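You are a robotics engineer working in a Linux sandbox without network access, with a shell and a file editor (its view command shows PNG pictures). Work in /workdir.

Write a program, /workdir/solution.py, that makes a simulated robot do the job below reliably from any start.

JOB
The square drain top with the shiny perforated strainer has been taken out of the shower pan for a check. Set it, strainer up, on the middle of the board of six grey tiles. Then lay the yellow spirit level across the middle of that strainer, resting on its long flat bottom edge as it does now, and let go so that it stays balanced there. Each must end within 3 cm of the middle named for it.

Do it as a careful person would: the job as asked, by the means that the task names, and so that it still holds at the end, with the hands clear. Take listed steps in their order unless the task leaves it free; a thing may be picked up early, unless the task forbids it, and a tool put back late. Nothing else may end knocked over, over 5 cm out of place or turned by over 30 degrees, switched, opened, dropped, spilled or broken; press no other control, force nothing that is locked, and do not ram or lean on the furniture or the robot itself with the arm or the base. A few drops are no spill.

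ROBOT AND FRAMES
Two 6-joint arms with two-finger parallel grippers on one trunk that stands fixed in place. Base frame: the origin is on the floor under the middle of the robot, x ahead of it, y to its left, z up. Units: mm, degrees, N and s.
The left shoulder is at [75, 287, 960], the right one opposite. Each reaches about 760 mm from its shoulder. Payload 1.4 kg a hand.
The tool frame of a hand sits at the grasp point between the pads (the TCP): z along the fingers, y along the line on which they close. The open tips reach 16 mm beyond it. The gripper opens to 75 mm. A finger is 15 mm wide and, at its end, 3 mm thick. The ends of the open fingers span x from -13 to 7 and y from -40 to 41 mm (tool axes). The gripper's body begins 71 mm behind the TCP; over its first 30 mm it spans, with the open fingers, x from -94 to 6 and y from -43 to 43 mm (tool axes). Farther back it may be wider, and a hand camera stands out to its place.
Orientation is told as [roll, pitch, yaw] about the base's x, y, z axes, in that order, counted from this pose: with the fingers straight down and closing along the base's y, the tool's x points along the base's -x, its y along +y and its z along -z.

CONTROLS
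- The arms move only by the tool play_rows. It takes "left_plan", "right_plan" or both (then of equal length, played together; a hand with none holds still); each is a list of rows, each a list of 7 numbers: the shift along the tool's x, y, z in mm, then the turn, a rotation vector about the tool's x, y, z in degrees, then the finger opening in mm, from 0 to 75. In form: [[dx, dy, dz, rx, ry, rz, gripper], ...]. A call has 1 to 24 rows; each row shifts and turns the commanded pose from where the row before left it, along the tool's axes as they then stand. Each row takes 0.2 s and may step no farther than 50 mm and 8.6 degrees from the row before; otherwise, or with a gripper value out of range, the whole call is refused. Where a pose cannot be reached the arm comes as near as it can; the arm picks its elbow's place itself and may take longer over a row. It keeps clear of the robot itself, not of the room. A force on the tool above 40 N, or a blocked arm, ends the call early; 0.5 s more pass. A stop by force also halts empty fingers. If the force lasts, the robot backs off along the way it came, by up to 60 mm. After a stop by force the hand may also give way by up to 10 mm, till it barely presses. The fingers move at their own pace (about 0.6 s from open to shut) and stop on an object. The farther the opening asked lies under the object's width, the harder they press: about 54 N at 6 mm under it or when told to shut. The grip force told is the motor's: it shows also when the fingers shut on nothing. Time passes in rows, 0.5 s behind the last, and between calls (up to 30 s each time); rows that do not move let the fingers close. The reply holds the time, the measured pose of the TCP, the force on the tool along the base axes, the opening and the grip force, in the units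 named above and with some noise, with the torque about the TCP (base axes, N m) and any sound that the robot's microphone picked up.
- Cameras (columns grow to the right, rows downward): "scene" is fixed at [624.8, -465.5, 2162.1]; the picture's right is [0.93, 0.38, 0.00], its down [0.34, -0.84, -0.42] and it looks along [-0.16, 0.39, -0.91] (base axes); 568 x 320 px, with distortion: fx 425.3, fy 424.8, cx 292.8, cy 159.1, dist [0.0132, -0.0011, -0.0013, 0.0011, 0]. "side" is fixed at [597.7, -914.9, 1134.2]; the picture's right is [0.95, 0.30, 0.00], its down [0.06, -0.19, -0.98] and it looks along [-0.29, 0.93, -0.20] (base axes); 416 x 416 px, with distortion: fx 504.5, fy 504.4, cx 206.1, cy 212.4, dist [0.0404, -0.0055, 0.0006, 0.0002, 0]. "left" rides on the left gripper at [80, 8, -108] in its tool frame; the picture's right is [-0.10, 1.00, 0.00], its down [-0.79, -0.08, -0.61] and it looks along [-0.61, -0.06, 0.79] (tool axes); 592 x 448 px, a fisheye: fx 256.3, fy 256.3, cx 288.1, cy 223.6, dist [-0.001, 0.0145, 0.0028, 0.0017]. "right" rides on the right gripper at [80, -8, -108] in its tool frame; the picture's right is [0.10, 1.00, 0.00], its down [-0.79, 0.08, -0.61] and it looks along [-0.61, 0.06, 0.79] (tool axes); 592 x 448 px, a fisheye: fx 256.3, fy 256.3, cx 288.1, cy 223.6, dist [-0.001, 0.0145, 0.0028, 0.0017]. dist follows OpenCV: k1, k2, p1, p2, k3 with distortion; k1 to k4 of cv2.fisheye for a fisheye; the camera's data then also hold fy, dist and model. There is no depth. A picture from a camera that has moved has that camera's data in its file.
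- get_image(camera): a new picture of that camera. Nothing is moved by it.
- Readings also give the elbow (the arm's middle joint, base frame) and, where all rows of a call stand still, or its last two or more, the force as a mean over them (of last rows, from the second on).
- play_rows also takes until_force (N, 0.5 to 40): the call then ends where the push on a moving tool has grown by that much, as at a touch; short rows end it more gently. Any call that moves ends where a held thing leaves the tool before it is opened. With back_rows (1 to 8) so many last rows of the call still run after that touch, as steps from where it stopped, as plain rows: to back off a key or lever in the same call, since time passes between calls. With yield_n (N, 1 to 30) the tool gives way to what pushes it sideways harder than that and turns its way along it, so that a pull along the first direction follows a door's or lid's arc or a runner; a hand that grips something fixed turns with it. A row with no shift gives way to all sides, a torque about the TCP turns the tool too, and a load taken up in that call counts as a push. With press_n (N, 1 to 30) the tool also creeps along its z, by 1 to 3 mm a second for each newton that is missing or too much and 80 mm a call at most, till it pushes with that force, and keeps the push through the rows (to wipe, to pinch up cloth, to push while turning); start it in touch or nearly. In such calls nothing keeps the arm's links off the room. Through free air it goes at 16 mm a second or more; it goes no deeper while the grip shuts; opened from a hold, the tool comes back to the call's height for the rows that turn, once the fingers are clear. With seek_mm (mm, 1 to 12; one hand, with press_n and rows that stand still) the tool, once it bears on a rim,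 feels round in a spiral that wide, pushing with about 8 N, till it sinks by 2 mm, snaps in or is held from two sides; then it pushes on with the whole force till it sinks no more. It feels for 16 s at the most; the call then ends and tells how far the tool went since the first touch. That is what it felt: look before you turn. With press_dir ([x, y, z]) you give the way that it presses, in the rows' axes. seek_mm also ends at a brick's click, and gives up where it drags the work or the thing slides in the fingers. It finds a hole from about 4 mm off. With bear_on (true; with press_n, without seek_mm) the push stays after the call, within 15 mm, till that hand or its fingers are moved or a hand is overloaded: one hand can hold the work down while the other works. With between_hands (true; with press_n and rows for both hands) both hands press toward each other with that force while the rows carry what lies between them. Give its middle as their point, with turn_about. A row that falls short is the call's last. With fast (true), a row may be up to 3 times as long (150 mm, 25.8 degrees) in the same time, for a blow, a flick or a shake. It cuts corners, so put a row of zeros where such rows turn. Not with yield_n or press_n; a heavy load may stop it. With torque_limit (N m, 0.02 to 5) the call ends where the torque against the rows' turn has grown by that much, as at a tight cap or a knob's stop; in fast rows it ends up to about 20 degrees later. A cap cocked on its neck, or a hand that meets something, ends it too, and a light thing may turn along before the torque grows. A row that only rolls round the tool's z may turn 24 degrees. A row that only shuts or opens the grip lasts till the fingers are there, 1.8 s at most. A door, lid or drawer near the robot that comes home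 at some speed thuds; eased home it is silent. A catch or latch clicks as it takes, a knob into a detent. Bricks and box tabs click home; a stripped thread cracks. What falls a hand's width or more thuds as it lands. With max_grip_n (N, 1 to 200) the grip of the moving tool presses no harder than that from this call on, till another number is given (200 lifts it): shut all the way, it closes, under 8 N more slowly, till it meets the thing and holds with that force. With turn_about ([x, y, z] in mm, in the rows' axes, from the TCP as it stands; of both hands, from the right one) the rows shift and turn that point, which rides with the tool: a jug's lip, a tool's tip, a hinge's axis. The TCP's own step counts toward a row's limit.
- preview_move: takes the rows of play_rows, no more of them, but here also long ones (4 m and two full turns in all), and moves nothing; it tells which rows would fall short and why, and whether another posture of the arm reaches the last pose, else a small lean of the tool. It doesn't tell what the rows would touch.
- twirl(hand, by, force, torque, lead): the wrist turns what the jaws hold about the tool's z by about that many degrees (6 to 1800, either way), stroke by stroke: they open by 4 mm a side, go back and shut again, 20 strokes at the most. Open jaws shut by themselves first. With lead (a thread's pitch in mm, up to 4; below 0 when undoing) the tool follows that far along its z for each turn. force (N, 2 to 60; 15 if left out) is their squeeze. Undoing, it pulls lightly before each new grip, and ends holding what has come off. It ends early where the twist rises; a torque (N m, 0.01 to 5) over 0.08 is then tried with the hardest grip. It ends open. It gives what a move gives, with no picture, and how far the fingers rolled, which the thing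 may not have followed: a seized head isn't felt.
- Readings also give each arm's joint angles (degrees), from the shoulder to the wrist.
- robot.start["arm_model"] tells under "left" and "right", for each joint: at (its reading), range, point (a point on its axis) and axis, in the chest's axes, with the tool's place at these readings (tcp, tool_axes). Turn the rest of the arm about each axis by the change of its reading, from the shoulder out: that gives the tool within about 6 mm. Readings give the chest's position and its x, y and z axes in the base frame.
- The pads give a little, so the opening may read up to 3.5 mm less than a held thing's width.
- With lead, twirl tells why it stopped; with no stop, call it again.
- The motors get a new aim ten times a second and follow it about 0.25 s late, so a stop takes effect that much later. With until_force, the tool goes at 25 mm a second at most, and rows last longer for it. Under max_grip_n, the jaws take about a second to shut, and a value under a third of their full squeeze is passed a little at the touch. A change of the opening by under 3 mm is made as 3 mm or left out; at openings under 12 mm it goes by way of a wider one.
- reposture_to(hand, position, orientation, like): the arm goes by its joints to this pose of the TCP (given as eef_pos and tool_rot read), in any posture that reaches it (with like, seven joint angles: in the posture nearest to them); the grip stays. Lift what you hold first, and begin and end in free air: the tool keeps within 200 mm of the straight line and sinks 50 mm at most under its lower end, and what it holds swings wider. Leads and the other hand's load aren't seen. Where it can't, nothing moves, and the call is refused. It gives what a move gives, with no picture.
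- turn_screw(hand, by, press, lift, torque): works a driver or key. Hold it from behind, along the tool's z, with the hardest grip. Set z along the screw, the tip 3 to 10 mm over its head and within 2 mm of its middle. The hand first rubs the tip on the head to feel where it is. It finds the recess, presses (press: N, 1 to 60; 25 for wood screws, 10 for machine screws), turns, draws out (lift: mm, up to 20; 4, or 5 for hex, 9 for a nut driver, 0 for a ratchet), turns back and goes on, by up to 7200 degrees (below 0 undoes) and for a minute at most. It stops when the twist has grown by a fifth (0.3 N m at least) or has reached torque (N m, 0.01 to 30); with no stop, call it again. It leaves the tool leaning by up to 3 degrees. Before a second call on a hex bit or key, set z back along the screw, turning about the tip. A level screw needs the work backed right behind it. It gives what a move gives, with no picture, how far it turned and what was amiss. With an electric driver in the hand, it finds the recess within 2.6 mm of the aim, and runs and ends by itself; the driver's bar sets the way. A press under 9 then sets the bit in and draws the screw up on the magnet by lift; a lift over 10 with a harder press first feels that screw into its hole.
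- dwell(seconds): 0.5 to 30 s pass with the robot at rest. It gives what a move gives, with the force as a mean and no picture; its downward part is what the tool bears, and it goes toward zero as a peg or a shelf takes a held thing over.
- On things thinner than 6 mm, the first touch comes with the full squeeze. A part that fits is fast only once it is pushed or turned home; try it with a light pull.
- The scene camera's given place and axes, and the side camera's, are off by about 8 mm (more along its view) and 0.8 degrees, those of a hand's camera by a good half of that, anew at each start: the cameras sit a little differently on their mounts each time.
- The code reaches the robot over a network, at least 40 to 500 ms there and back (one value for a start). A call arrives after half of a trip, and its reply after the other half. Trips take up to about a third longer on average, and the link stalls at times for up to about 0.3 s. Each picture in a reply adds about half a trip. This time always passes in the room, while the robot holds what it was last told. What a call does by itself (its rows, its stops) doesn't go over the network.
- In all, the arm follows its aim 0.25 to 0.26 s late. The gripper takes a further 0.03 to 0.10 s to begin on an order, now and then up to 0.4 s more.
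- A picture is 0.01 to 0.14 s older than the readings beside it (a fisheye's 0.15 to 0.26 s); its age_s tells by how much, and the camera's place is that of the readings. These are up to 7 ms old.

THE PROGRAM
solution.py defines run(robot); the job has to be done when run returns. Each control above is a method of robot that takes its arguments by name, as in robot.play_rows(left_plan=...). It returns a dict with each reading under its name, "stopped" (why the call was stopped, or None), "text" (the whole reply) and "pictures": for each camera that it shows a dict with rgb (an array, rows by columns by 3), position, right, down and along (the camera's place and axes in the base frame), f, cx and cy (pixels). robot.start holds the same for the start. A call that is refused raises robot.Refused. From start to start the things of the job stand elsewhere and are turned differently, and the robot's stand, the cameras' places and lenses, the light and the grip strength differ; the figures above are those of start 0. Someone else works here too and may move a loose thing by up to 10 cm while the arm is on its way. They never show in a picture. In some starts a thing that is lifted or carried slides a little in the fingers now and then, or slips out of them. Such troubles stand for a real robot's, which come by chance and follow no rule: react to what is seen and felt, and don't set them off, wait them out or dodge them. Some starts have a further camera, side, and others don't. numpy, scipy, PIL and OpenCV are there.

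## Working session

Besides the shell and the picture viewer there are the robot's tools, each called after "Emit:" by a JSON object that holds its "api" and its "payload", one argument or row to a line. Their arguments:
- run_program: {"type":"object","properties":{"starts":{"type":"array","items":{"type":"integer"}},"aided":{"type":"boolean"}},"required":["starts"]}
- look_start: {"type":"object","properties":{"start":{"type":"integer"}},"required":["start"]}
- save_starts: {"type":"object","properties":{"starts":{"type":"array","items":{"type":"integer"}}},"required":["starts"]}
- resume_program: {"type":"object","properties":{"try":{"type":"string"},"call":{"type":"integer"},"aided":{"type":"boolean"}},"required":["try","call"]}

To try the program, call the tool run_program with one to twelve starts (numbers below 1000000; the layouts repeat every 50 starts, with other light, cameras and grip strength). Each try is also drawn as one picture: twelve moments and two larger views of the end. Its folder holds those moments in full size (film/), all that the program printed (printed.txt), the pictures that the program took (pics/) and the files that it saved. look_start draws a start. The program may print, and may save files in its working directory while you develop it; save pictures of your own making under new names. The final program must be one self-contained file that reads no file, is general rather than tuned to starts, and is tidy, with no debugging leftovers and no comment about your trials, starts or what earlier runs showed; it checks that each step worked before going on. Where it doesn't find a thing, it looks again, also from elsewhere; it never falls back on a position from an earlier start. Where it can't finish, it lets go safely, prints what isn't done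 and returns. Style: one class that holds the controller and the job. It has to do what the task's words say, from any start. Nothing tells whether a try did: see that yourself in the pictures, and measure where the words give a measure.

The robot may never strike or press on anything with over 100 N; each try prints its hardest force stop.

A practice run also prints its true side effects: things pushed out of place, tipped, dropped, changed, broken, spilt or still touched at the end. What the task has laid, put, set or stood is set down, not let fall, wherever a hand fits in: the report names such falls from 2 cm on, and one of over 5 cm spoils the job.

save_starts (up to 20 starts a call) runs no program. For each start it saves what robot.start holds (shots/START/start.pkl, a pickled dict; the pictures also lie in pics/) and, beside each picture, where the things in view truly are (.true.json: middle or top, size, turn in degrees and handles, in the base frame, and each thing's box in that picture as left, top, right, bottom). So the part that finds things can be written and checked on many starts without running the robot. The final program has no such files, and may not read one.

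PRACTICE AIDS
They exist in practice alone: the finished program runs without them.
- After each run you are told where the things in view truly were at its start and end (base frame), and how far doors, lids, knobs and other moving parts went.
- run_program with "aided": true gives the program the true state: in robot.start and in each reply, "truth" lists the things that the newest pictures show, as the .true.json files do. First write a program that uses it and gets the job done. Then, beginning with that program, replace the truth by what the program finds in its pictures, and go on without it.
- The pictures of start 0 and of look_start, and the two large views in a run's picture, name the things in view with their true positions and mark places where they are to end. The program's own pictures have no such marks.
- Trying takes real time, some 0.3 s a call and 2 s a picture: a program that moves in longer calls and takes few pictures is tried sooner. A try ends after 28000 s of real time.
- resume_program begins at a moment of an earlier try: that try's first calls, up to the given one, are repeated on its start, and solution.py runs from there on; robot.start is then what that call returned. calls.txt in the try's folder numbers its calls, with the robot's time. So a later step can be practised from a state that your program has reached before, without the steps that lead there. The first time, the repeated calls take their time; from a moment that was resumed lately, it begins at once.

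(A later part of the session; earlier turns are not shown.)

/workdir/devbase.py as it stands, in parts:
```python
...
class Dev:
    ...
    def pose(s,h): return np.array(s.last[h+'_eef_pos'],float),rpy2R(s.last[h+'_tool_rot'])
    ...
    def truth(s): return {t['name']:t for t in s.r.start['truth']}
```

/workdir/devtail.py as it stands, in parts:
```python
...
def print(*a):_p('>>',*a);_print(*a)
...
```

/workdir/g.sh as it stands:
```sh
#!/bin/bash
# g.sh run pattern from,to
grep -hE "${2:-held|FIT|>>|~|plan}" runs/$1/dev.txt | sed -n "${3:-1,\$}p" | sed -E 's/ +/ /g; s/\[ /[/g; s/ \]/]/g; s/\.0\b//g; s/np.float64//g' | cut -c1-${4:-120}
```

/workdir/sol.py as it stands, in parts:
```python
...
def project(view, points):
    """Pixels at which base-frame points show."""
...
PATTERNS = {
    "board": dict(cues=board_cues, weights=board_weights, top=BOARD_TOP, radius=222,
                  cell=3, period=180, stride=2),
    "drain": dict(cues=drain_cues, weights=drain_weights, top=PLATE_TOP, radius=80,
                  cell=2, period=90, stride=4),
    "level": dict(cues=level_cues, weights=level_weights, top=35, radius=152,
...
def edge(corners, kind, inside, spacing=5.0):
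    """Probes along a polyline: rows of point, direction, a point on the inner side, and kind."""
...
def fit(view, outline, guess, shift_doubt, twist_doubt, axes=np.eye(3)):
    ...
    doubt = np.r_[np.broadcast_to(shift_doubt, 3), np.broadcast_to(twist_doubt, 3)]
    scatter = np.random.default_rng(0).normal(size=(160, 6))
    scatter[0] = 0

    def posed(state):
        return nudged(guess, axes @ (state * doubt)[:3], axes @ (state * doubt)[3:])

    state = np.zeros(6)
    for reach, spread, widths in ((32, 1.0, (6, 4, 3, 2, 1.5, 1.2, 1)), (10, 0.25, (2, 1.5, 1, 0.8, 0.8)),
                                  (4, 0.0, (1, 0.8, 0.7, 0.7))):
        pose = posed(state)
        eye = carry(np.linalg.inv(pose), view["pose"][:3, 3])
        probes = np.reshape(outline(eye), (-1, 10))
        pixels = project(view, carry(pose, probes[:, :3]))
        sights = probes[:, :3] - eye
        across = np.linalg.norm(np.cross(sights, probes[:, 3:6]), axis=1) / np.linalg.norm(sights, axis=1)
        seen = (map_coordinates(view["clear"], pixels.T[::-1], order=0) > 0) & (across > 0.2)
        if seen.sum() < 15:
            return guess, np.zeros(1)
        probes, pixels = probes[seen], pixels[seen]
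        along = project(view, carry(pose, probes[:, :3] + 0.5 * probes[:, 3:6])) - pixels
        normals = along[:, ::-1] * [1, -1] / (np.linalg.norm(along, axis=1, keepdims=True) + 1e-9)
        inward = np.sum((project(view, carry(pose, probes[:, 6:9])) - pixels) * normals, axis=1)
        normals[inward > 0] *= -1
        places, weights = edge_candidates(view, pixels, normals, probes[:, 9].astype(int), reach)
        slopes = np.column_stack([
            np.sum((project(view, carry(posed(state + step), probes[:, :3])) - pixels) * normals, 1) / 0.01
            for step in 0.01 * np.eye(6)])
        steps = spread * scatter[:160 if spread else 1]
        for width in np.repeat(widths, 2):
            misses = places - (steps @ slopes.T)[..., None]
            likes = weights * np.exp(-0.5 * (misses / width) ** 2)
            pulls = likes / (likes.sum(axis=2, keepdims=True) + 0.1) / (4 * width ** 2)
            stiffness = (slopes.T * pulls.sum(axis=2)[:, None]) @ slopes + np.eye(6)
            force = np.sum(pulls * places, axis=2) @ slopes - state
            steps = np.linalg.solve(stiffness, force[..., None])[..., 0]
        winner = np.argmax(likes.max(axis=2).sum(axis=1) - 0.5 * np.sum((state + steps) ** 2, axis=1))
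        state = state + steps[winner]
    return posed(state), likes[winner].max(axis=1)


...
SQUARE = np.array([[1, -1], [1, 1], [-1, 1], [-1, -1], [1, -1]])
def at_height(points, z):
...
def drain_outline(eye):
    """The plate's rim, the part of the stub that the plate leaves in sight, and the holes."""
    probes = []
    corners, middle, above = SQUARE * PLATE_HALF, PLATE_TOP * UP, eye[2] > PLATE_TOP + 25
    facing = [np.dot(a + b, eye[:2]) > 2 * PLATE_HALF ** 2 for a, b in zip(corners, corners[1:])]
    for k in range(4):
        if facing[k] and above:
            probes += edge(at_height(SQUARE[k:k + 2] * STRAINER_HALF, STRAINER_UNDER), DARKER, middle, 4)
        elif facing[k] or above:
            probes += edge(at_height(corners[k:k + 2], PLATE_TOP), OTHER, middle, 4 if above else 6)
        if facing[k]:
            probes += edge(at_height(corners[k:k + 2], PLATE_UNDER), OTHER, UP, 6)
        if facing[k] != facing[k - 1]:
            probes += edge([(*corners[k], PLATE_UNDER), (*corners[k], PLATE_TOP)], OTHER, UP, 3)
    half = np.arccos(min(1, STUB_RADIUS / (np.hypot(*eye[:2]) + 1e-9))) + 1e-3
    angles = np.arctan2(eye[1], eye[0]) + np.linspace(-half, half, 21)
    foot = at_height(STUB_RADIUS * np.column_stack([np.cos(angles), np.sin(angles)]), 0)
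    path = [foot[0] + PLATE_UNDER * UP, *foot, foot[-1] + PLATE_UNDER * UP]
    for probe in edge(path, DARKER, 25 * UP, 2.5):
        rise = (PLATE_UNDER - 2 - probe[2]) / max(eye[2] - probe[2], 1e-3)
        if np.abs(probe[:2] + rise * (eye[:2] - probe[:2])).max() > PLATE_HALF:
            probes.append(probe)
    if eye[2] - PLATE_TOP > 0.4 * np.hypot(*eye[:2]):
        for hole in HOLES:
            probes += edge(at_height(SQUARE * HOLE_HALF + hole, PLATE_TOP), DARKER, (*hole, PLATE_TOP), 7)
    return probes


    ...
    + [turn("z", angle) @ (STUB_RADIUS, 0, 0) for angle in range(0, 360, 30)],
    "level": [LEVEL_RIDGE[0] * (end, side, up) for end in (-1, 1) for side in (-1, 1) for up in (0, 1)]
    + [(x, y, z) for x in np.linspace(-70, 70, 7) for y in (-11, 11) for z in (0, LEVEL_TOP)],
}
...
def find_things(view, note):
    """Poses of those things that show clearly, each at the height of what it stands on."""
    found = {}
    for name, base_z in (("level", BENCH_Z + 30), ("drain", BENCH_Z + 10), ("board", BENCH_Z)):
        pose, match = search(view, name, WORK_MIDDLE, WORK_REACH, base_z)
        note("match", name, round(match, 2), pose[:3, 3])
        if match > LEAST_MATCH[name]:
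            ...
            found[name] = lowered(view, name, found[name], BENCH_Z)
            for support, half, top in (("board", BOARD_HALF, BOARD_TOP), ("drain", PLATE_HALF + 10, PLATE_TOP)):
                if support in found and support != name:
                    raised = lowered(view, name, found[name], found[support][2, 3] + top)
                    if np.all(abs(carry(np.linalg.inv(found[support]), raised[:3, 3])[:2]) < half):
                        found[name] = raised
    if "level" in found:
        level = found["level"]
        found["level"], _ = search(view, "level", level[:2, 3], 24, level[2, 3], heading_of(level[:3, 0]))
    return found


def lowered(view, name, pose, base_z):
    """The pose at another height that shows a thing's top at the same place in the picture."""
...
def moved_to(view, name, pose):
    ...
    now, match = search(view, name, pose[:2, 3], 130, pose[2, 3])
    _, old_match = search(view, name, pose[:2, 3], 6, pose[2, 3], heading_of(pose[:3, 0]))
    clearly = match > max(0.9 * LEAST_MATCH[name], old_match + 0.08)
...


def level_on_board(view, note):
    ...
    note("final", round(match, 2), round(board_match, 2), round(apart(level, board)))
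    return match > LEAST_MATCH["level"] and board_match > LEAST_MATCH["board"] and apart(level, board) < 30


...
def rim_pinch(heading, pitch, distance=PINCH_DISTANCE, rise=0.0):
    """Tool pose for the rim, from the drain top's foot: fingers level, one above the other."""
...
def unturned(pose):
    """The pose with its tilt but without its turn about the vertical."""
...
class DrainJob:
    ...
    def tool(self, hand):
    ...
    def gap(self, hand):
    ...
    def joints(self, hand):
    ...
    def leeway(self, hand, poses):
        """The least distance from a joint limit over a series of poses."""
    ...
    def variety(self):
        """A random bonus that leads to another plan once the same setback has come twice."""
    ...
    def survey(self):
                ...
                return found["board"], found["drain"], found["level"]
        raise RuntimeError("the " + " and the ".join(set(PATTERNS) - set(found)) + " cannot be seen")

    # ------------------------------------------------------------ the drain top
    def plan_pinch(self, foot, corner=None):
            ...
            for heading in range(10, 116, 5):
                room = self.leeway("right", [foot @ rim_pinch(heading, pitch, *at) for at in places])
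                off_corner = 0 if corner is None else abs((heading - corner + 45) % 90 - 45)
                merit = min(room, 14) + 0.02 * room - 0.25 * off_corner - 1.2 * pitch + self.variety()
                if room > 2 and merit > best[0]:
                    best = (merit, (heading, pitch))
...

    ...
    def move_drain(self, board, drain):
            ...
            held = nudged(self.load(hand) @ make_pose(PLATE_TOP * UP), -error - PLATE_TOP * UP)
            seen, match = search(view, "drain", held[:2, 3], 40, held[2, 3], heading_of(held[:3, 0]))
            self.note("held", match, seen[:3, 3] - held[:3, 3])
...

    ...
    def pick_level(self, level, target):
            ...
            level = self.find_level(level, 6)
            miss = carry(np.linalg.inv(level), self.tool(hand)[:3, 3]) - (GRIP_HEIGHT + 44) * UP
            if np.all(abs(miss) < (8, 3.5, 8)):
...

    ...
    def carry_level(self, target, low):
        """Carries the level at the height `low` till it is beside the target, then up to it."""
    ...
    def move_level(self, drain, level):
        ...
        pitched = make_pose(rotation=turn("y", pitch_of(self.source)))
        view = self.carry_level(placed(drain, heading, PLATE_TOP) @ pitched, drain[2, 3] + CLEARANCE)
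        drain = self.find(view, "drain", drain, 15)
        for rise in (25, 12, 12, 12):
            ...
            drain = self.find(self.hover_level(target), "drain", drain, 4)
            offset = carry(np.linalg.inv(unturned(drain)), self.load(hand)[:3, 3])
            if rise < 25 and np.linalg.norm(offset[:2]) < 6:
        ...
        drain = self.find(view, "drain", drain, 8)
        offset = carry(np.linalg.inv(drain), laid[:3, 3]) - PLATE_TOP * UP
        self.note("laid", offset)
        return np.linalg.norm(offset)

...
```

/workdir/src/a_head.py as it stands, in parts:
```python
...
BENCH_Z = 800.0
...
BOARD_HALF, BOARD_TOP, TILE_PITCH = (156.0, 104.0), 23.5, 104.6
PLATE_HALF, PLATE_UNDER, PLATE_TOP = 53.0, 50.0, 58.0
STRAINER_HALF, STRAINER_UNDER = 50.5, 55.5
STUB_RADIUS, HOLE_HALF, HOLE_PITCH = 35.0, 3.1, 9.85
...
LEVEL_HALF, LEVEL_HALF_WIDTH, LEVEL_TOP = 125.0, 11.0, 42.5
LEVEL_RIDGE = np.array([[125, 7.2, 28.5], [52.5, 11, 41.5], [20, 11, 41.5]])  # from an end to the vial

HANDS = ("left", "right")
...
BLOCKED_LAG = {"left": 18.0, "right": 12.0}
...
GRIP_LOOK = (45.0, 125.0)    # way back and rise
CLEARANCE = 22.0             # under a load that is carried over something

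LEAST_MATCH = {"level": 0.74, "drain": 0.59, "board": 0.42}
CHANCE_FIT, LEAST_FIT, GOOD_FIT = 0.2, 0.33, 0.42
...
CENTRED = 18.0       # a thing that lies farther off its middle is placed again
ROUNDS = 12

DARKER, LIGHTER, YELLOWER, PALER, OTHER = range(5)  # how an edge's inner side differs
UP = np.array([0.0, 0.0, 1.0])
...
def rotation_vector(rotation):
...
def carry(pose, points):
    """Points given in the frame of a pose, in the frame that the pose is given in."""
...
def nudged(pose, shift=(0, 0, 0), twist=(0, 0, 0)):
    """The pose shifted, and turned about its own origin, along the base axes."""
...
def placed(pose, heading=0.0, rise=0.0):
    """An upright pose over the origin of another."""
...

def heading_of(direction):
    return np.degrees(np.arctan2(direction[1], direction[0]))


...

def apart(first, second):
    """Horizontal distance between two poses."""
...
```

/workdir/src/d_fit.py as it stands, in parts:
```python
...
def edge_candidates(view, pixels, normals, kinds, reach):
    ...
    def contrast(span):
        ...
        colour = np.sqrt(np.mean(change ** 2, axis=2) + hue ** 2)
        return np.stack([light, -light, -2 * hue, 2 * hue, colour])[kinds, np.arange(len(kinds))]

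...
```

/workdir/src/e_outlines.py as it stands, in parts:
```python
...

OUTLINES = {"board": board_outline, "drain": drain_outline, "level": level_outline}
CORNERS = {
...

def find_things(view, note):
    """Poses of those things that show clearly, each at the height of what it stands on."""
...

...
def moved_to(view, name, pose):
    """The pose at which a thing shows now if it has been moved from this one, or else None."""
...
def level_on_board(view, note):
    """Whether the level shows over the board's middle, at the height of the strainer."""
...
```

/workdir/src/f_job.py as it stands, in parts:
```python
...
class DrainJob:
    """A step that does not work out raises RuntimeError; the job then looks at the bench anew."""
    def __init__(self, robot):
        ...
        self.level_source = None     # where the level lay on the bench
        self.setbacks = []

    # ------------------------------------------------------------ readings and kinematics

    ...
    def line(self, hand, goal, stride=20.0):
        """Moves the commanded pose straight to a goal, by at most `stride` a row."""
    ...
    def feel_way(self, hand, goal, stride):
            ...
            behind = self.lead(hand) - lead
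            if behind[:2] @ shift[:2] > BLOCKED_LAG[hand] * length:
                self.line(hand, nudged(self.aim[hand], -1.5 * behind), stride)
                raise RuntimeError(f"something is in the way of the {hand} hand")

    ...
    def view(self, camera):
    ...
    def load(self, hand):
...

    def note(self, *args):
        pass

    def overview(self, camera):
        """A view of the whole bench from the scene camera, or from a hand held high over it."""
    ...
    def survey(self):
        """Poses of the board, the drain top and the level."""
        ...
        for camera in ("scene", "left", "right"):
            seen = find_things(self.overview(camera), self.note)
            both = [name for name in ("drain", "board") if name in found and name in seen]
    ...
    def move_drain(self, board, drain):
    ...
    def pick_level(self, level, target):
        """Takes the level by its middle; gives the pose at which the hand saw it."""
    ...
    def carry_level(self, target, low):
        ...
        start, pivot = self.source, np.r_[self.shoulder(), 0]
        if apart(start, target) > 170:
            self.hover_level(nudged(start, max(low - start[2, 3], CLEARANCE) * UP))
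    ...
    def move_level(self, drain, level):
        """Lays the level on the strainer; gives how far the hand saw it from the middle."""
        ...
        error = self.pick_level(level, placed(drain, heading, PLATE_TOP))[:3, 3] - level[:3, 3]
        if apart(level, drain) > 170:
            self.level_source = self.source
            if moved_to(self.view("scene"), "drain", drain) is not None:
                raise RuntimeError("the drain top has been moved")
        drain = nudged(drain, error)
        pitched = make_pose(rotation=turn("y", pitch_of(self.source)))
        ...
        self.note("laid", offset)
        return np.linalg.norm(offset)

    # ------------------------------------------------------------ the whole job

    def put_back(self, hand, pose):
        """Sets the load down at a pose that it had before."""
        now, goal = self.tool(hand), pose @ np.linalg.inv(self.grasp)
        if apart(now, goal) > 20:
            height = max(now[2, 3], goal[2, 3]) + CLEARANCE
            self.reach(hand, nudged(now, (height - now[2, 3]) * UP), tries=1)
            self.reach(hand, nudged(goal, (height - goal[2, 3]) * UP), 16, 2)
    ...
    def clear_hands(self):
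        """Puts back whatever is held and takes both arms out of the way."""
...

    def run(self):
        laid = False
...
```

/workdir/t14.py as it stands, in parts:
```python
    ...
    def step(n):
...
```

```bash
cd /workdir && for r in runs/*; do [ -f $r/dev.txt ] && { a=$(grep -c 'left arm was stopped.*held thing' $r/dev.txt); b=$(grep -c 'right arm was stopped.*held thing' $r/dev.txt); c=$(grep -c 'level has slid' $r/dev.txt); d=$(grep -c 'drain has slid' $r/dev.txt); [ $((a+b+c+d)) -gt 0 ] && echo "$r L-out $a D-out $b L-slid $c D-slid $d"; }; done; ls runs | wc -l; ./g.sh 011_start27 '>>|~' 1,12 140
```

```text
runs/011_start12 L-out 0 D-out 1 L-slid 0 D-slid 0
runs/011_start22 L-out 1 D-out 0 L-slid 0 D-slid 0
runs/011_start23 L-out 1 D-out 0 L-slid 0 D-slid 0
runs/011_start26 L-out 0 D-out 1 L-slid 0 D-slid 0
runs/013_start79 L-out 1 D-out 0 L-slid 1 D-slid 0
runs/014_start52 L-out 1 D-out 0 L-slid 0 D-slid 0
runs/014_start54 L-out 0 D-out 0 L-slid 1 D-slid 0
runs/014_start61 L-out 3 D-out 0 L-slid 1 D-slid 0
63
 ~ square [477, -171, 863] -90 tilt 7
 ~ square [361, 63, 864] -50 tilt 6
 ~ square [353, 60, 866] -49 tilt 6
 ~ square [352, 59, 852] -47 tilt 0
>> Setback: the left hand does not get to its place.
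 ~ torped [404, 491, 810] -3 tilt 90
>> Setback: the level is not where it was.
>> Setback: the level is not where it was.
>> Setback: the level is not where it was.
>> Setback: the level is not where it was.
>> Setback: the level is not where it was.
>> Setback: the level is not where it was.
```

```bash
cd /workdir && rm -rf tmp/src_v3 && cp -r src tmp/src_v3 && cp devtail.py tmp/devtail_v3.py && python - <<'E'
import re
def sub(fn, old, new, n=1):
    t=open(fn).read()
    assert t.count(old)>=1, (fn, old)
    if n==1: assert t.count(old)==1, (fn, old, t.count(old))
    open(fn,'w').write(t.replace(old,new))
f='src/f_job.py'; e='src/e_outlines.py'
# notes
t=open(f).read()
t=t.replace('''    def note(self, *args):
        pass

''','')
t=re.sub(r'\n +self\.note\(.*\)(?=\n)','',t)
t=t.replace(', self.note)',')')
open(f,'w').write(t)
t=open(e).read()
t=re.sub(r'\n +note\(.*\)(?=\n)','',t)
t=t.replace('(view, note)','(view)')
t=re.sub(r'def board_outline\(eye\):.*?return probes\n\n\n','',t,count=1,flags=re.S)
t=t.replace('"board": board_outline, ','')
open(e,'w').write(t)
sub(f,'''            if behind[:2] @ shift[:2] > BLOCKED_LAG[hand] * length:
                self.line(hand, nudged(self.aim[hand], -1.5 * behind), stride)
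''','''            if length > abs(shift[2]) and behind[:2] @ shift[:2] > BLOCKED_LAG[hand] * length:
                self.line(hand, nudged(self.aim[hand], behind * (-1.5, -1.5, 0)), stride)
''')
E
grep -n "note" src/*.py; grep -n "LIGHTER\|TILE_PITCH" src/*.py; cat dv.py ov.py | head -70
```

```text
src/a_head.py:17:BOARD_HALF, BOARD_TOP, TILE_PITCH = (156.0, 104.0), 23.5, 104.6
src/a_head.py:52:DARKER, LIGHTER, YELLOWER, PALER, OTHER = range(5)  # how an edge's inner side differs
src/c_search.py:18:    joint = np.minimum(abs(y), abs(abs(x) - TILE_PITCH / 2))
import sol,os,pickle,glob
from sol import *
from kin import load,rpy2R
from montage import montage
np.set_printoptions(precision=1,suppress=True,linewidth=170)
NM={'board':'tiled sample board','drain':'square drain top','level':'torpedo level'}
HH={'board':12,'drain':29,'level':21.5}
def tool(d,h): return make_pose(d[h+'_eef_pos'],rpy2R(d[h+'_tool_rot']))
def draw(v,outline,P,z=3,box=None,txt='',im=None):
    pr=np.array(outline(carry(np.linalg.inv(P),v['pose'][:3,3])));U=project(v,carry(P,pr[:,:3]))
    if box is None:
        Uc=np.clip(U,0,[591,447]);c=(Uc.min(0)+Uc.max(0))/2;h=max((Uc.max(0)-Uc.min(0)).max()/2+12,40)
    else:c,h=box
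    c=np.array(c,float);S=int(160*z);k=S/2/h
    if im is None:im=cv2.warpAffine((v['rgb'][...,::-1]*(.7+.3*v['clear'][...,None])).astype(np.uint8),np.array([[k,0,S/2-c[0]*k],[0,k,S/2-c[1]*k]]),(S,S),flags=cv2.INTER_CUBIC)
    for u in U:cv2.circle(im,tuple(int(round(a)) for a in np.clip((u-c)*k+S/2,-99,9999)),1,(0,0,255),-1)
    cv2.putText(im,txt,(3,14),0,.5,(255,0,0),2)
    return im
def runviews(run,cams=('left','right')):
    """list of dict(hand,view,tool,truth,call,gap,fits)"""
    L=pickle.load(open(f'runs/{run}/log.pkl','rb'));st=L[0][1];M={};out=[];last=st;n=0;tr={x['name']:x for x in st.get('truth',[])}
    for h in('left','right'):
        v=make_view(st['pictures'][h]);T=tool(st,h);P,q=fit(v,lambda e:finger_outline(75),T,4,.4);M[h]=np.linalg.inv(P)@v['pose']
    for t,r in L[1:]:
        if t=='fit':
            if out:out[-1]['fits'].setdefault(r['name'],r)
            continue
        n+=1
        if 'time' in r:last=r
        for h,p in r.get('pictures',{}).items():
            v=make_view(p);T=None;g=None
            if h in M:
                T=tool(last,h);v['pose']=T@M[h];v['clear'][300:]=0;g=last[h+'_finger_gap']
                for f in fingers(g):shade(v,carry(T,f))
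            now={x['name']:x for x in r.get('truth',[])};tr=dict(tr,**now)
            out.append(dict(hand=h,view=v,tool=T,truth={k:tr.get(NM[k]) for k in NM},fresh=[k for k in NM if NM[k] in now],call=n,gap=g,fits={},run=run,state=last))
    return [o for o in out if o['hand'] in cams]
def tpose(t,name):
    return make_pose(np.array(t['centre'])-HH[name]*UP,turn('z',t['yaw']+(78 if name=='drain' else 0)))
def dpose(P,G): return np.r_[P[:3,3]-G[:3,3],rotation_vector(P[:3,:3]@G[:3,:3].T)]
from dv import *
import sys
r=sys.argv[1];calls=list(map(int,sys.argv[2].split(',')));z=float(sys.argv[3]) if len(sys.argv)>3 else 2.2
ims=[]
for o in runviews(r,('left','right')):
    if o['call'] in calls:
        for n,f in o['fits'].items():ims.append(draw(o['view'],OUTLINES[n],f['pose'],z=z,txt=f"{o['call']} {f['q']:.2f}"))
        if not o['fits']:ims.append(draw(o['view'],OUTLINES['level'],make_pose((0,0,-999)),z=z,box=((290,200),220)))
cv2.imwrite('tmp/m1.png',montage(ims,min(4,len(ims))))
```

```bash
cd /workdir && python summ.py 013 014 | sed -E 's/laid.*fin/fin/' | cut -c1-100; grep -h "NOTE match" runs/01[34]*/dev.txt | awk '{print $3,$4}' | sort | awk '{a[$1]=a[$1]" "$2} END{for(k in a){n=split(a[k],v," "); print k, n, v[1],v[2],v[3],v[4],v[5],v[int(n/2)],v[n]}}'
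```

```text
013_start50    qmin [0.21, 0.44] tilt [8, 3] fingers as it did.']
013_start53    qmin [0.4, 0.33] tilt [7, 2] fin ['1.1 0.66 9']  []
013_start55    qmin [0.42, 0.48] tilt [7, 2] fin ['0.89 0.84 3']  []
013_start60    qmin [0.38, 0.26] tilt [4, 3] fin ['1.14 0.83 11']  ['the level is not where it was.'
013_start65    qmin [0.38, 0.44] tilt [3, 3] fin ['1.04 0.88 12']  []
013_start68    qmin [0.4, 0.49] tilt [8, 3] fin ['1.03 0.86 12']  []
013_start72    qmin [0.38, 0.46] tilt [8, 3] fin ['1.05 1.04 3']  []
013_start73    qmin [0.4, 0.53] tilt [8, 1] fin ['1.24 0.77 4']  []
013_start76    qmin [0.37, 0.3] tilt [7, 6] fin ['1.16 0.74 12']  ['the level is not where it was.',
013_start77    qmin [0.36, 0.18] tilt [9, 2] fin []  ['the drain top has been moved.', 'the drain to
013_start78    qmin [0.43, 0.48] tilt [6, 2] fin ['0.94 0.81 8']  []
013_start79    qmin [0.41, 0.49] tilt [6, 3] fingers.', 'the left arm was stopped: stopped in row 1 
014_start50    qmin [0.43, 0.47] tilt [6, 4] fin ['1.08 0.81 8']  []
014_start51    qmin [0.39, 0.5] tilt [10, 2] fin ['1.04 0.86 4']  []
014_start52    qmin [0.42, 0.41] tilt [6, 8] fin ['1.08 0.68 4']  ['the left arm was stopped: stoppe
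014_start54    qmin [0.42, 0.44] tilt [8, 2] fingers.']
014_start56    qmin [0.4, 0.49] tilt [8, 2] fin ['1.14 1.03 9']  []
014_start57    qmin [0.41, 0.46] tilt [4, 1] fin ['1.14 0.75 6']  []
014_start58    qmin [0.39, 0.48] tilt [7, 1] fin ['1.01 0.52 6']  []
014_start59    qmin [0.38, 0.45] tilt [5, 3] fin ['1.12 0.75 6']  []
014_start60    qmin [0.38, 0.4] tilt [4, 5] fin ['1.14 0.81 7']  []
014_start61    qmin [0.41, 0.49] tilt [8, 2] fingers.']
014_start76    qmin [0.36, 0.43] tilt [7, 6] fin ['1.11 0.75 7']  ['something is in the way of the l
014_start77    qmin [0.36, 0.46] tilt [10, 2] fin ['1.18 0.96 3']  []
drain 88 0.6 0.6 0.6 0.6 0.61 1.04 1.53
board 88 0.49 0.5 0.5 0.5 0.51 0.81 1.05
level 88 0.89 0.89 0.89 0.89 0.89 1.0 1.14
```

```bash
cd /workdir && python - <<'E'
import re
def sub(fn, old, new):
    t=open(fn).read()
    assert t.count(old)==1, (fn, old, t.count(old))
    open(fn,'w').write(t.replace(old,new))
a='src/a_head.py'; d='src/d_fit.py'; f='src/f_job.py'; e='src/e_outlines.py'
sub(a,"DARKER, LIGHTER, YELLOWER, PALER, OTHER = range(5)","DARKER, YELLOWER, PALER, OTHER = range(4)")
sub(a,"ROUNDS = 12","ROUNDS = 20")
sub(d,"np.stack([light, -light, -2 * hue, 2 * hue, colour])","np.stack([light, -2 * hue, 2 * hue, colour])")
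t=open(f).read()
i=t.index("    def run(self):")
t=t[:i]+'''    def advance(self):
        """Does the step that the bench calls for; gives whether the job is done then."""
        self.clear_hands()
        board, drain, level = self.survey()
        if apart(board, drain) < CENTRED:
            self.undone = LEVEL_UNDONE
            if self.move_level(drain, level) < CENTRED:
                self.clear_hands()
                return level_on_board(self.view("scene"))
        else:
            self.undone = f"{DRAIN_UNDONE}, and {LEVEL_UNDONE}"
            if apart(level, drain) < PLATE_HALF + LEVEL_HALF_WIDTH:
                self.take_level_off(level)
            else:
                self.move_drain(board, drain)
        return False

    def attempt(self, step, *arguments):
        try:
            return step(*arguments)
        except (RuntimeError, self.robot.Refused) as setback:
            print(f"Setback: {setback}.")
            self.setbacks.append(str(setback))
            return False

    def give_up(self):
        """Puts a load back, or else down where it is, and tells what is not done."""
        self.attempt(self.clear_hands)
        for hand in filter(self.holds, HANDS):
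            self.attempt(self.set_down, hand, self.load(hand)[2, 3] - BENCH_Z)
        self.attempt(self.clear_hands)
        print(f"Not done: {self.undone}.")

    def run(self):
        if any(self.attempt(self.advance) for _ in range(ROUNDS)):
            print("Done: the drain top stands on the board, with the level across its strainer.")
        else:
            self.give_up()


def run(robot):
    DrainJob(robot).run()
'''
open(f,'w').write(t)
sub(f,'''        self.setbacks = []
''','''        self.setbacks = []
        self.undone = f"{DRAIN_UNDONE}, and {LEVEL_UNDONE}"
''')
sub(a,'''ROUNDS = 20
''','''ROUNDS = 20

DRAIN_UNDONE = "the drain top is not set on the middle of the board"
LEVEL_UNDONE = "the level is not laid across the middle of the strainer"
''')
sub(f,'''        if apart(level, drain) > 170:
            self.level_source = self.source
            if moved_to(self.view("scene"), "drain", drain) is not None:
                raise RuntimeError("the drain top has been moved")
''','''        if level[2, 3] < drain[2, 3]:
            self.level_source = self.source
        if apart(level, drain) > FAR_APART and moved_to(self.view("scene"), "drain", drain) is not None:
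            raise RuntimeError("the drain top has been moved")
''')
sub(f,"if apart(start, target) > 170:","if apart(start, target) > FAR_APART:")
sub(a,'''CLEARANCE = 22.0             # under a load that is carried over something
''','''CLEARANCE = 22.0             # under a load that is carried over something
FAR_APART = 170.0            # from here on, the level and the hand on it are clear of the drain top
''')
sub(f,'''        return np.linalg.norm(offset)

''','''        return np.linalg.norm(offset)

    def take_level_off(self, level):
        """Puts the level back on the bench, so that the drain top can be moved again."""
        if self.level_source is None:
            raise RuntimeError("there is no known place for the level on the bench")
        self.pick_level(level, self.level_source)
        self.put_back("left", self.level_source)

''')
E
awk 'length>100{print FILENAME": "FNR": "length}' src/*.py
```

```text
src/a_head.py: 24: 103
src/d_fit.py: 62: 106
src/d_fit.py: 69: 106
src/d_fit.py: 80: 107
src/d_fit.py: 90: 102
src/e_outlines.py: 31: 105
src/e_outlines.py: 48: 106
src/e_outlines.py: 73: 103
src/e_outlines.py: 100: 112
src/e_outlines.py: 107: 106
src/e_outlines.py: 131: 107
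src/f_job.py: 281: 101
src/f_job.py: 291: 101
src/f_job.py: 293: 102
src/f_job.py: 342: 101
src/f_job.py: 426: 104
src/f_job.py: 430: 101
```

```bash
cd /workdir && python - <<'E'
def sub(fn, old, new):
    t=open(fn).read()
    assert t.count(old)==1, (fn, old, t.count(old))
    open(fn,'w').write(t.replace(old,new))
a='src/a_head.py'; d='src/d_fit.py'; f='src/f_job.py'; e='src/e_outlines.py'
sub(a,"  # from an end to the vial","  # from end to vial")
sub(a,"# from here on, the level and the hand on it are clear of the drain top","# from here on, the level and its hand are clear of the drain top")
sub(a,"DARKER, YELLOWER,",'''FIT_STAGES = (  # search range in pixels, spread of the trial poses, tolerances in pixels
    (32, 1.0, (6, 4, 3, 2, 1.5, 1.2, 1)),
    (10, 0.25, (2, 1.5, 1, 0.8, 0.8)),
    (4, 0.0, (1, 0.8, 0.7, 0.7)),
)
DARKER, YELLOWER,''')
sub(d,'''    for reach, spread, widths in ((32, 1.0, (6, 4, 3, 2, 1.5, 1.2, 1)), (10, 0.25, (2, 1.5, 1, 0.8, 0.8)),
                                  (4, 0.0, (1, 0.8, 0.7, 0.7))):
''','''    for reach, spread, widths in FIT_STAGES:
''')
sub(d,'''        sights = probes[:, :3] - eye
        across = np.linalg.norm(np.cross(sights, probes[:, 3:6]), axis=1) / np.linalg.norm(sights, axis=1)
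''','''        across = np.linalg.norm(np.cross(unit(probes[:, :3] - eye), probes[:, 3:6]), axis=1)
''')
sub(d,"normals = along[:, ::-1] * [1, -1] / (np.linalg.norm(along, axis=1, keepdims=True) + 1e-9)","normals = unit(along)[:, ::-1] * [1, -1]")
sub(d,'''        slopes = np.column_stack([
            np.sum((project(view, carry(posed(state + step), probes[:, :3])) - pixels) * normals, 1) / 0.01
            for step in 0.01 * np.eye(6)])
''','''        moves = [project(view, carry(posed(state + step), probes[:, :3])) - pixels
                 for step in 0.01 * np.eye(6)]
        slopes = np.sum(np.multiply(moves, normals), axis=2).T / 0.01
''')
sub(d,'''        winner = np.argmax(likes.max(axis=2).sum(axis=1) - 0.5 * np.sum((state + steps) ** 2, axis=1))
        state = state + steps[winner]
    return posed(state), likes[winner].max(axis=1)
''','''        scores = likes.max(axis=2)
        winner = np.argmax(scores.sum(axis=1) - 0.5 * np.sum((state + steps) ** 2, axis=1))
        state = state + steps[winner]
    return posed(state), scores[winner]
''')
sub(a,'''def heading_of(''','''def unit(vectors):
    return vectors / (np.linalg.norm(vectors, axis=-1, keepdims=True) + 1e-9)


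def heading_of(''')
sub(e,'''            probes += edge(at_height(SQUARE[k:k + 2] * STRAINER_HALF, STRAINER_UNDER), DARKER, middle, 4)
''','''            seam = at_height(SQUARE[k:k + 2] * STRAINER_HALF, STRAINER_UNDER)
            probes += edge(seam, DARKER, middle, 4)
''')
sub(e,'''            probes += edge(at_height(SQUARE * HOLE_HALF + hole, PLATE_TOP), DARKER, (*hole, PLATE_TOP), 7)
''','''            rim = at_height(SQUARE * HOLE_HALF + hole, PLATE_TOP)
            probes += edge(rim, DARKER, (*hole, PLATE_TOP), 7)
''')
sub(e,'''    "level": [LEVEL_RIDGE[0] * (end, side, up) for end in (-1, 1) for side in (-1, 1) for up in (0, 1)]
''','''    "level": [LEVEL_RIDGE[0] * (*corner, up) for corner in SQUARE for up in (0, 1)]
''')
sub(e,'''            for support, half, top in (("board", BOARD_HALF, BOARD_TOP), ("drain", PLATE_HALF + 10, PLATE_TOP)):
                if support in found and support != name:
                    raised = lowered(view, name, found[name], found[support][2, 3] + top)
                    if np.all(abs(carry(np.linalg.inv(found[support]), raised[:3, 3])[:2]) < half):
                        found[name] = raised
''','''            for support, half in (("board", BOARD_HALF), ("drain", PLATE_HALF + 10)):
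                if support in found and support != name:
                    top = found[support][2, 3] + PATTERNS[support]["top"]
                    raised = lowered(view, name, found[name], top)
                    if np.all(abs(offset_in(found[support], raised)[:2]) < half):
                        found[name] = raised
''')
sub(a,'''def apart(''','''def offset_in(frame, pose):
    """Where a pose's origin lies in the frame of another."""
    return carry(np.linalg.inv(frame), pose[:3, 3])


def apart(''')
sub(e,'''        level = found["level"]
        found["level"], _ = search(view, "level", level[:2, 3], 24, level[2, 3], heading_of(level[:3, 0]))
''','''        found["level"], _ = search_near(view, "level", found["level"], 24)
''')
sub(e,'''search(view, name, pose[:2, 3], 6, pose[2, 3], heading_of(pose[:3, 0]))''','''search_near(view, name, pose, 6)''')
sub(e,'''    return match > LEAST_MATCH["level"] and board_match > LEAST_MATCH["board"] and apart(level, board) < 30
''','''    seen = match > LEAST_MATCH["level"] and board_match > LEAST_MATCH["board"]
    return seen and apart(level, board) < 30
''')
open('src/c_search.py','a').write('''

def search_near(view, name, pose, reach):
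    """Like `search`, around a pose whose height and turn are known."""
    return search(view, name, pose[:2, 3], reach, pose[2, 3], heading_of(pose[:3, 0]))
''')
sub(f,'''search(view, "drain", held[:2, 3], 40, held[2, 3], heading_of(held[:3, 0]))''','''search_near(view, "drain", held, 40)''')
sub(f,'''        raise RuntimeError("the " + " and the ".join(set(PATTERNS) - set(found)) + " cannot be seen")
''','''        missing = " and the ".join(name for name in PATTERNS if name not in found)
        raise RuntimeError(f"the {missing} cannot be seen")
''')
sub(f,'''                room = self.leeway("right", [foot @ rim_pinch(heading, pitch, *at) for at in places])
                off_corner = 0 if corner is None else abs((heading - corner + 45) % 90 - 45)
                merit = min(room, 14) + 0.02 * room - 0.25 * off_corner - 1.2 * pitch + self.variety()
''','''                poses = [foot @ rim_pinch(heading, pitch, *place) for place in places]
                room = self.leeway("right", poses)
                off_corner = 0 if corner is None else abs((heading - corner + 45) % 90 - 45)
                merit = min(room, 14) + 0.02 * room - 0.25 * off_corner - 1.2 * pitch
                merit += self.variety()
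''')
sub(f,"carry(np.linalg.inv(level), self.tool(hand)[:3, 3])","offset_in(level, self.tool(hand))")
sub(f,"carry(np.linalg.inv(unturned(drain)), self.load(hand)[:3, 3])","offset_in(unturned(drain), self.load(hand))")
sub(f,'''        offset = carry(np.linalg.inv(drain), laid[:3, 3]) - PLATE_TOP * UP
        return np.linalg.norm(offset)
''','''        return np.linalg.norm(offset_in(drain, laid) - PLATE_TOP * UP)
''')
sub(f,'''        if apart(level, drain) > FAR_APART and moved_to(self.view("scene"), "drain", drain) is not None:
            raise RuntimeError("the drain top has been moved")
''','''        if apart(level, drain) > FAR_APART:
            if moved_to(self.view("scene"), "drain", drain) is not None:
                raise RuntimeError("the drain top has been moved")
''')
sub(f,'''        view = self.carry_level(placed(drain, heading, PLATE_TOP) @ pitched, drain[2, 3] + CLEARANCE)
''','''        target = placed(drain, heading, PLATE_TOP) @ pitched
        view = self.carry_level(target, drain[2, 3] + CLEARANCE)
''')
E
awk 'length>100{print FILENAME": "FNR": "length": "$0}' src/*.py
cat > devtail.py <<'E'


# ======== development wrapper ========
import pickle as _pk, traceback as _tb, os as _os
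np.set_printoptions(precision=1,suppress=True,linewidth=170)
_out=open('dev.txt','w');_print=print
def _p(*a):_print(*a,file=_out,flush=True)
def print(*a):_p('>>',*a);_print(*a)
_NM={'board':'tiled sample board','drain':'square drain top','level':'torpedo level'}
_R=[None]
class _Rob:
    def __init__(s,r):
        s._r=r;s.start=r.start;s.Refused=r.Refused;s.log=[('start',r.start)];s.truth={};s._t(r.start);s.n=0
    def _t(s,rep):
        for t in rep.get('truth',[]):
            if t['name'] in _NM.values():
                o=s.truth.get(t['name'])
                if o is not None and rep.get('taken') and (np.abs(np.subtract(o['centre'],t['centre'])).max()>1.5 or abs(o['tilt']-t['tilt'])>1):
                    _p('   ~',t['name'][:6],t['centre'],t['yaw'],'tilt',t['tilt'])
                if o is None or rep.get('taken'):s.truth[t['name']]=t
    def __getattr__(s,k):
        f=getattr(s._r,k)
        def g(**kw):
            rep=f(**kw);s.n+=1;s.log.append((k,rep));s._t(dict(rep,taken=k=='get_image'));return rep
        return g
_locate,_search=locate,search
def locate(v,name,g,*a,**k):
    p,q=_locate(v,name,g,*a,**k);r=_R[0];t=r.truth.get(_NM[name]);h={'board':12,'drain':29,'level':21.5}[name]
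    r.log.append(('fit',dict(name=name,pose=p,q=q,guess=g,cam=v['pose'],clear=np.packbits(v['clear']>.5))))
    _p(f'  FIT#{r.n} {name} q{q:.2f}',p[:3,3],f'yaw {heading_of(p[:3,0]):.0f} up',np.degrees(p[:2,2]),'d',p[:3,3]-g[:3,3],*(('e',carry(p,h*UP)-t['centre']) if t else ()))
    return p,q
def search(v,name,m,reach,*a,**k):
    p,q=_search(v,name,m,reach,*a,**k);_p(f'  SEARCH#{_R[0].n} {name} r{np.max(reach):.0f} m{q:.2f}',p[:3,3],f'{heading_of(p[:3,0]):.0f}');return p,q
class _Dev(DrainJob):
    def play(s,hand,poses,*a,**k):
        try: super().play(hand,poses,*a,**k)
        finally:
            T=s.tool(hand);A=s.aim[hand]
            _p(f"#{s.robot.n} t{s.state['time']} {hand[0]} n{len(poses)}",T[:3,3],'err',T[:3,3]-A[:3,3],rotation_vector(T[:3,:3]@A[:3,:3].T),'gap',s.gap(hand),'F',s.state[hand+'_wrist_force'],'q',s.joints(hand).round().astype(int))
    def survey(s):
        r=super().survey();o=''
        for n,p in zip(_NM,r):
            t=s.robot.truth.get(_NM[n]);o+=f' {n} {p[:3,3]} {heading_of(p[:3,0]):.0f}'+(f" e{p[:2,3]-t['centre'][:2]}" if t else '')
        _p('SURVEY',o);return r
    def plan_pinch(s,*a):
        r=super().plan_pinch(*a);_p('  plan',r);return r
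    def plan_grip(s,*a):
        r=super().plan_grip(*a);_p('  plan',r[1]);return r
    def move_level(s,*a):
        r=super().move_level(*a);_p('  laid',round(r,1));return r
_Job=_Dev
#TEST
def run(robot):
    r=_R[0]=_Rob(robot)
    try: _Job(r).run()
    except Exception: print(_tb.format_exc())
    finally:
        _pk.dump(r.log,open('log.pkl','wb'))
E
cat > build.sh <<'E'
#!/bin/bash
# build.sh [test file]
cd /workdir; cat src/[a-z]_*.py > sol.py
if [ -n "$1" ]; then sed -e "/^#TEST/r $1" devtail.py | cat sol.py - > solution.py; else cat sol.py devtail.py > solution.py; fi
E
cat > summ.py <<'E'
import sys,glob,re
for pat in sys.argv[1:]:
  for r in sorted(glob.glob(f'runs/{pat}*'),key=lambda r:(r[:8],int(r.split('start')[1].split('_')[0]))):
    t=open(r+'/dev.txt').read()
    q={n:[float(x) for x in re.findall(r'FIT#\d+ %s q([\d.]+)'%n,t)] for n in('drain','level')}
    sb=[re.sub(r'stopped in row.*?: |the |; .*|arm was stopped: ','',s) for s in re.findall(r'>> Setback: (.*)\.',t)]
    print(r[5:].ljust(14),'q',[min(v or [0]) for v in q.values()],'laid',*re.findall(r'laid (.*)',t),'T',re.findall(r' t([\d.]+) ',t)[-1],sb,'' if '>> Done' in t else 'NOT DONE')
E
./build.sh; python -m pyflakes sol.py 2>/dev/null; python -c "import sol"; du -sh runs; df -h . | tail -1
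```

```text
2.3G	runs
/dev/vda        252G  5.1G   77G   7% /
```

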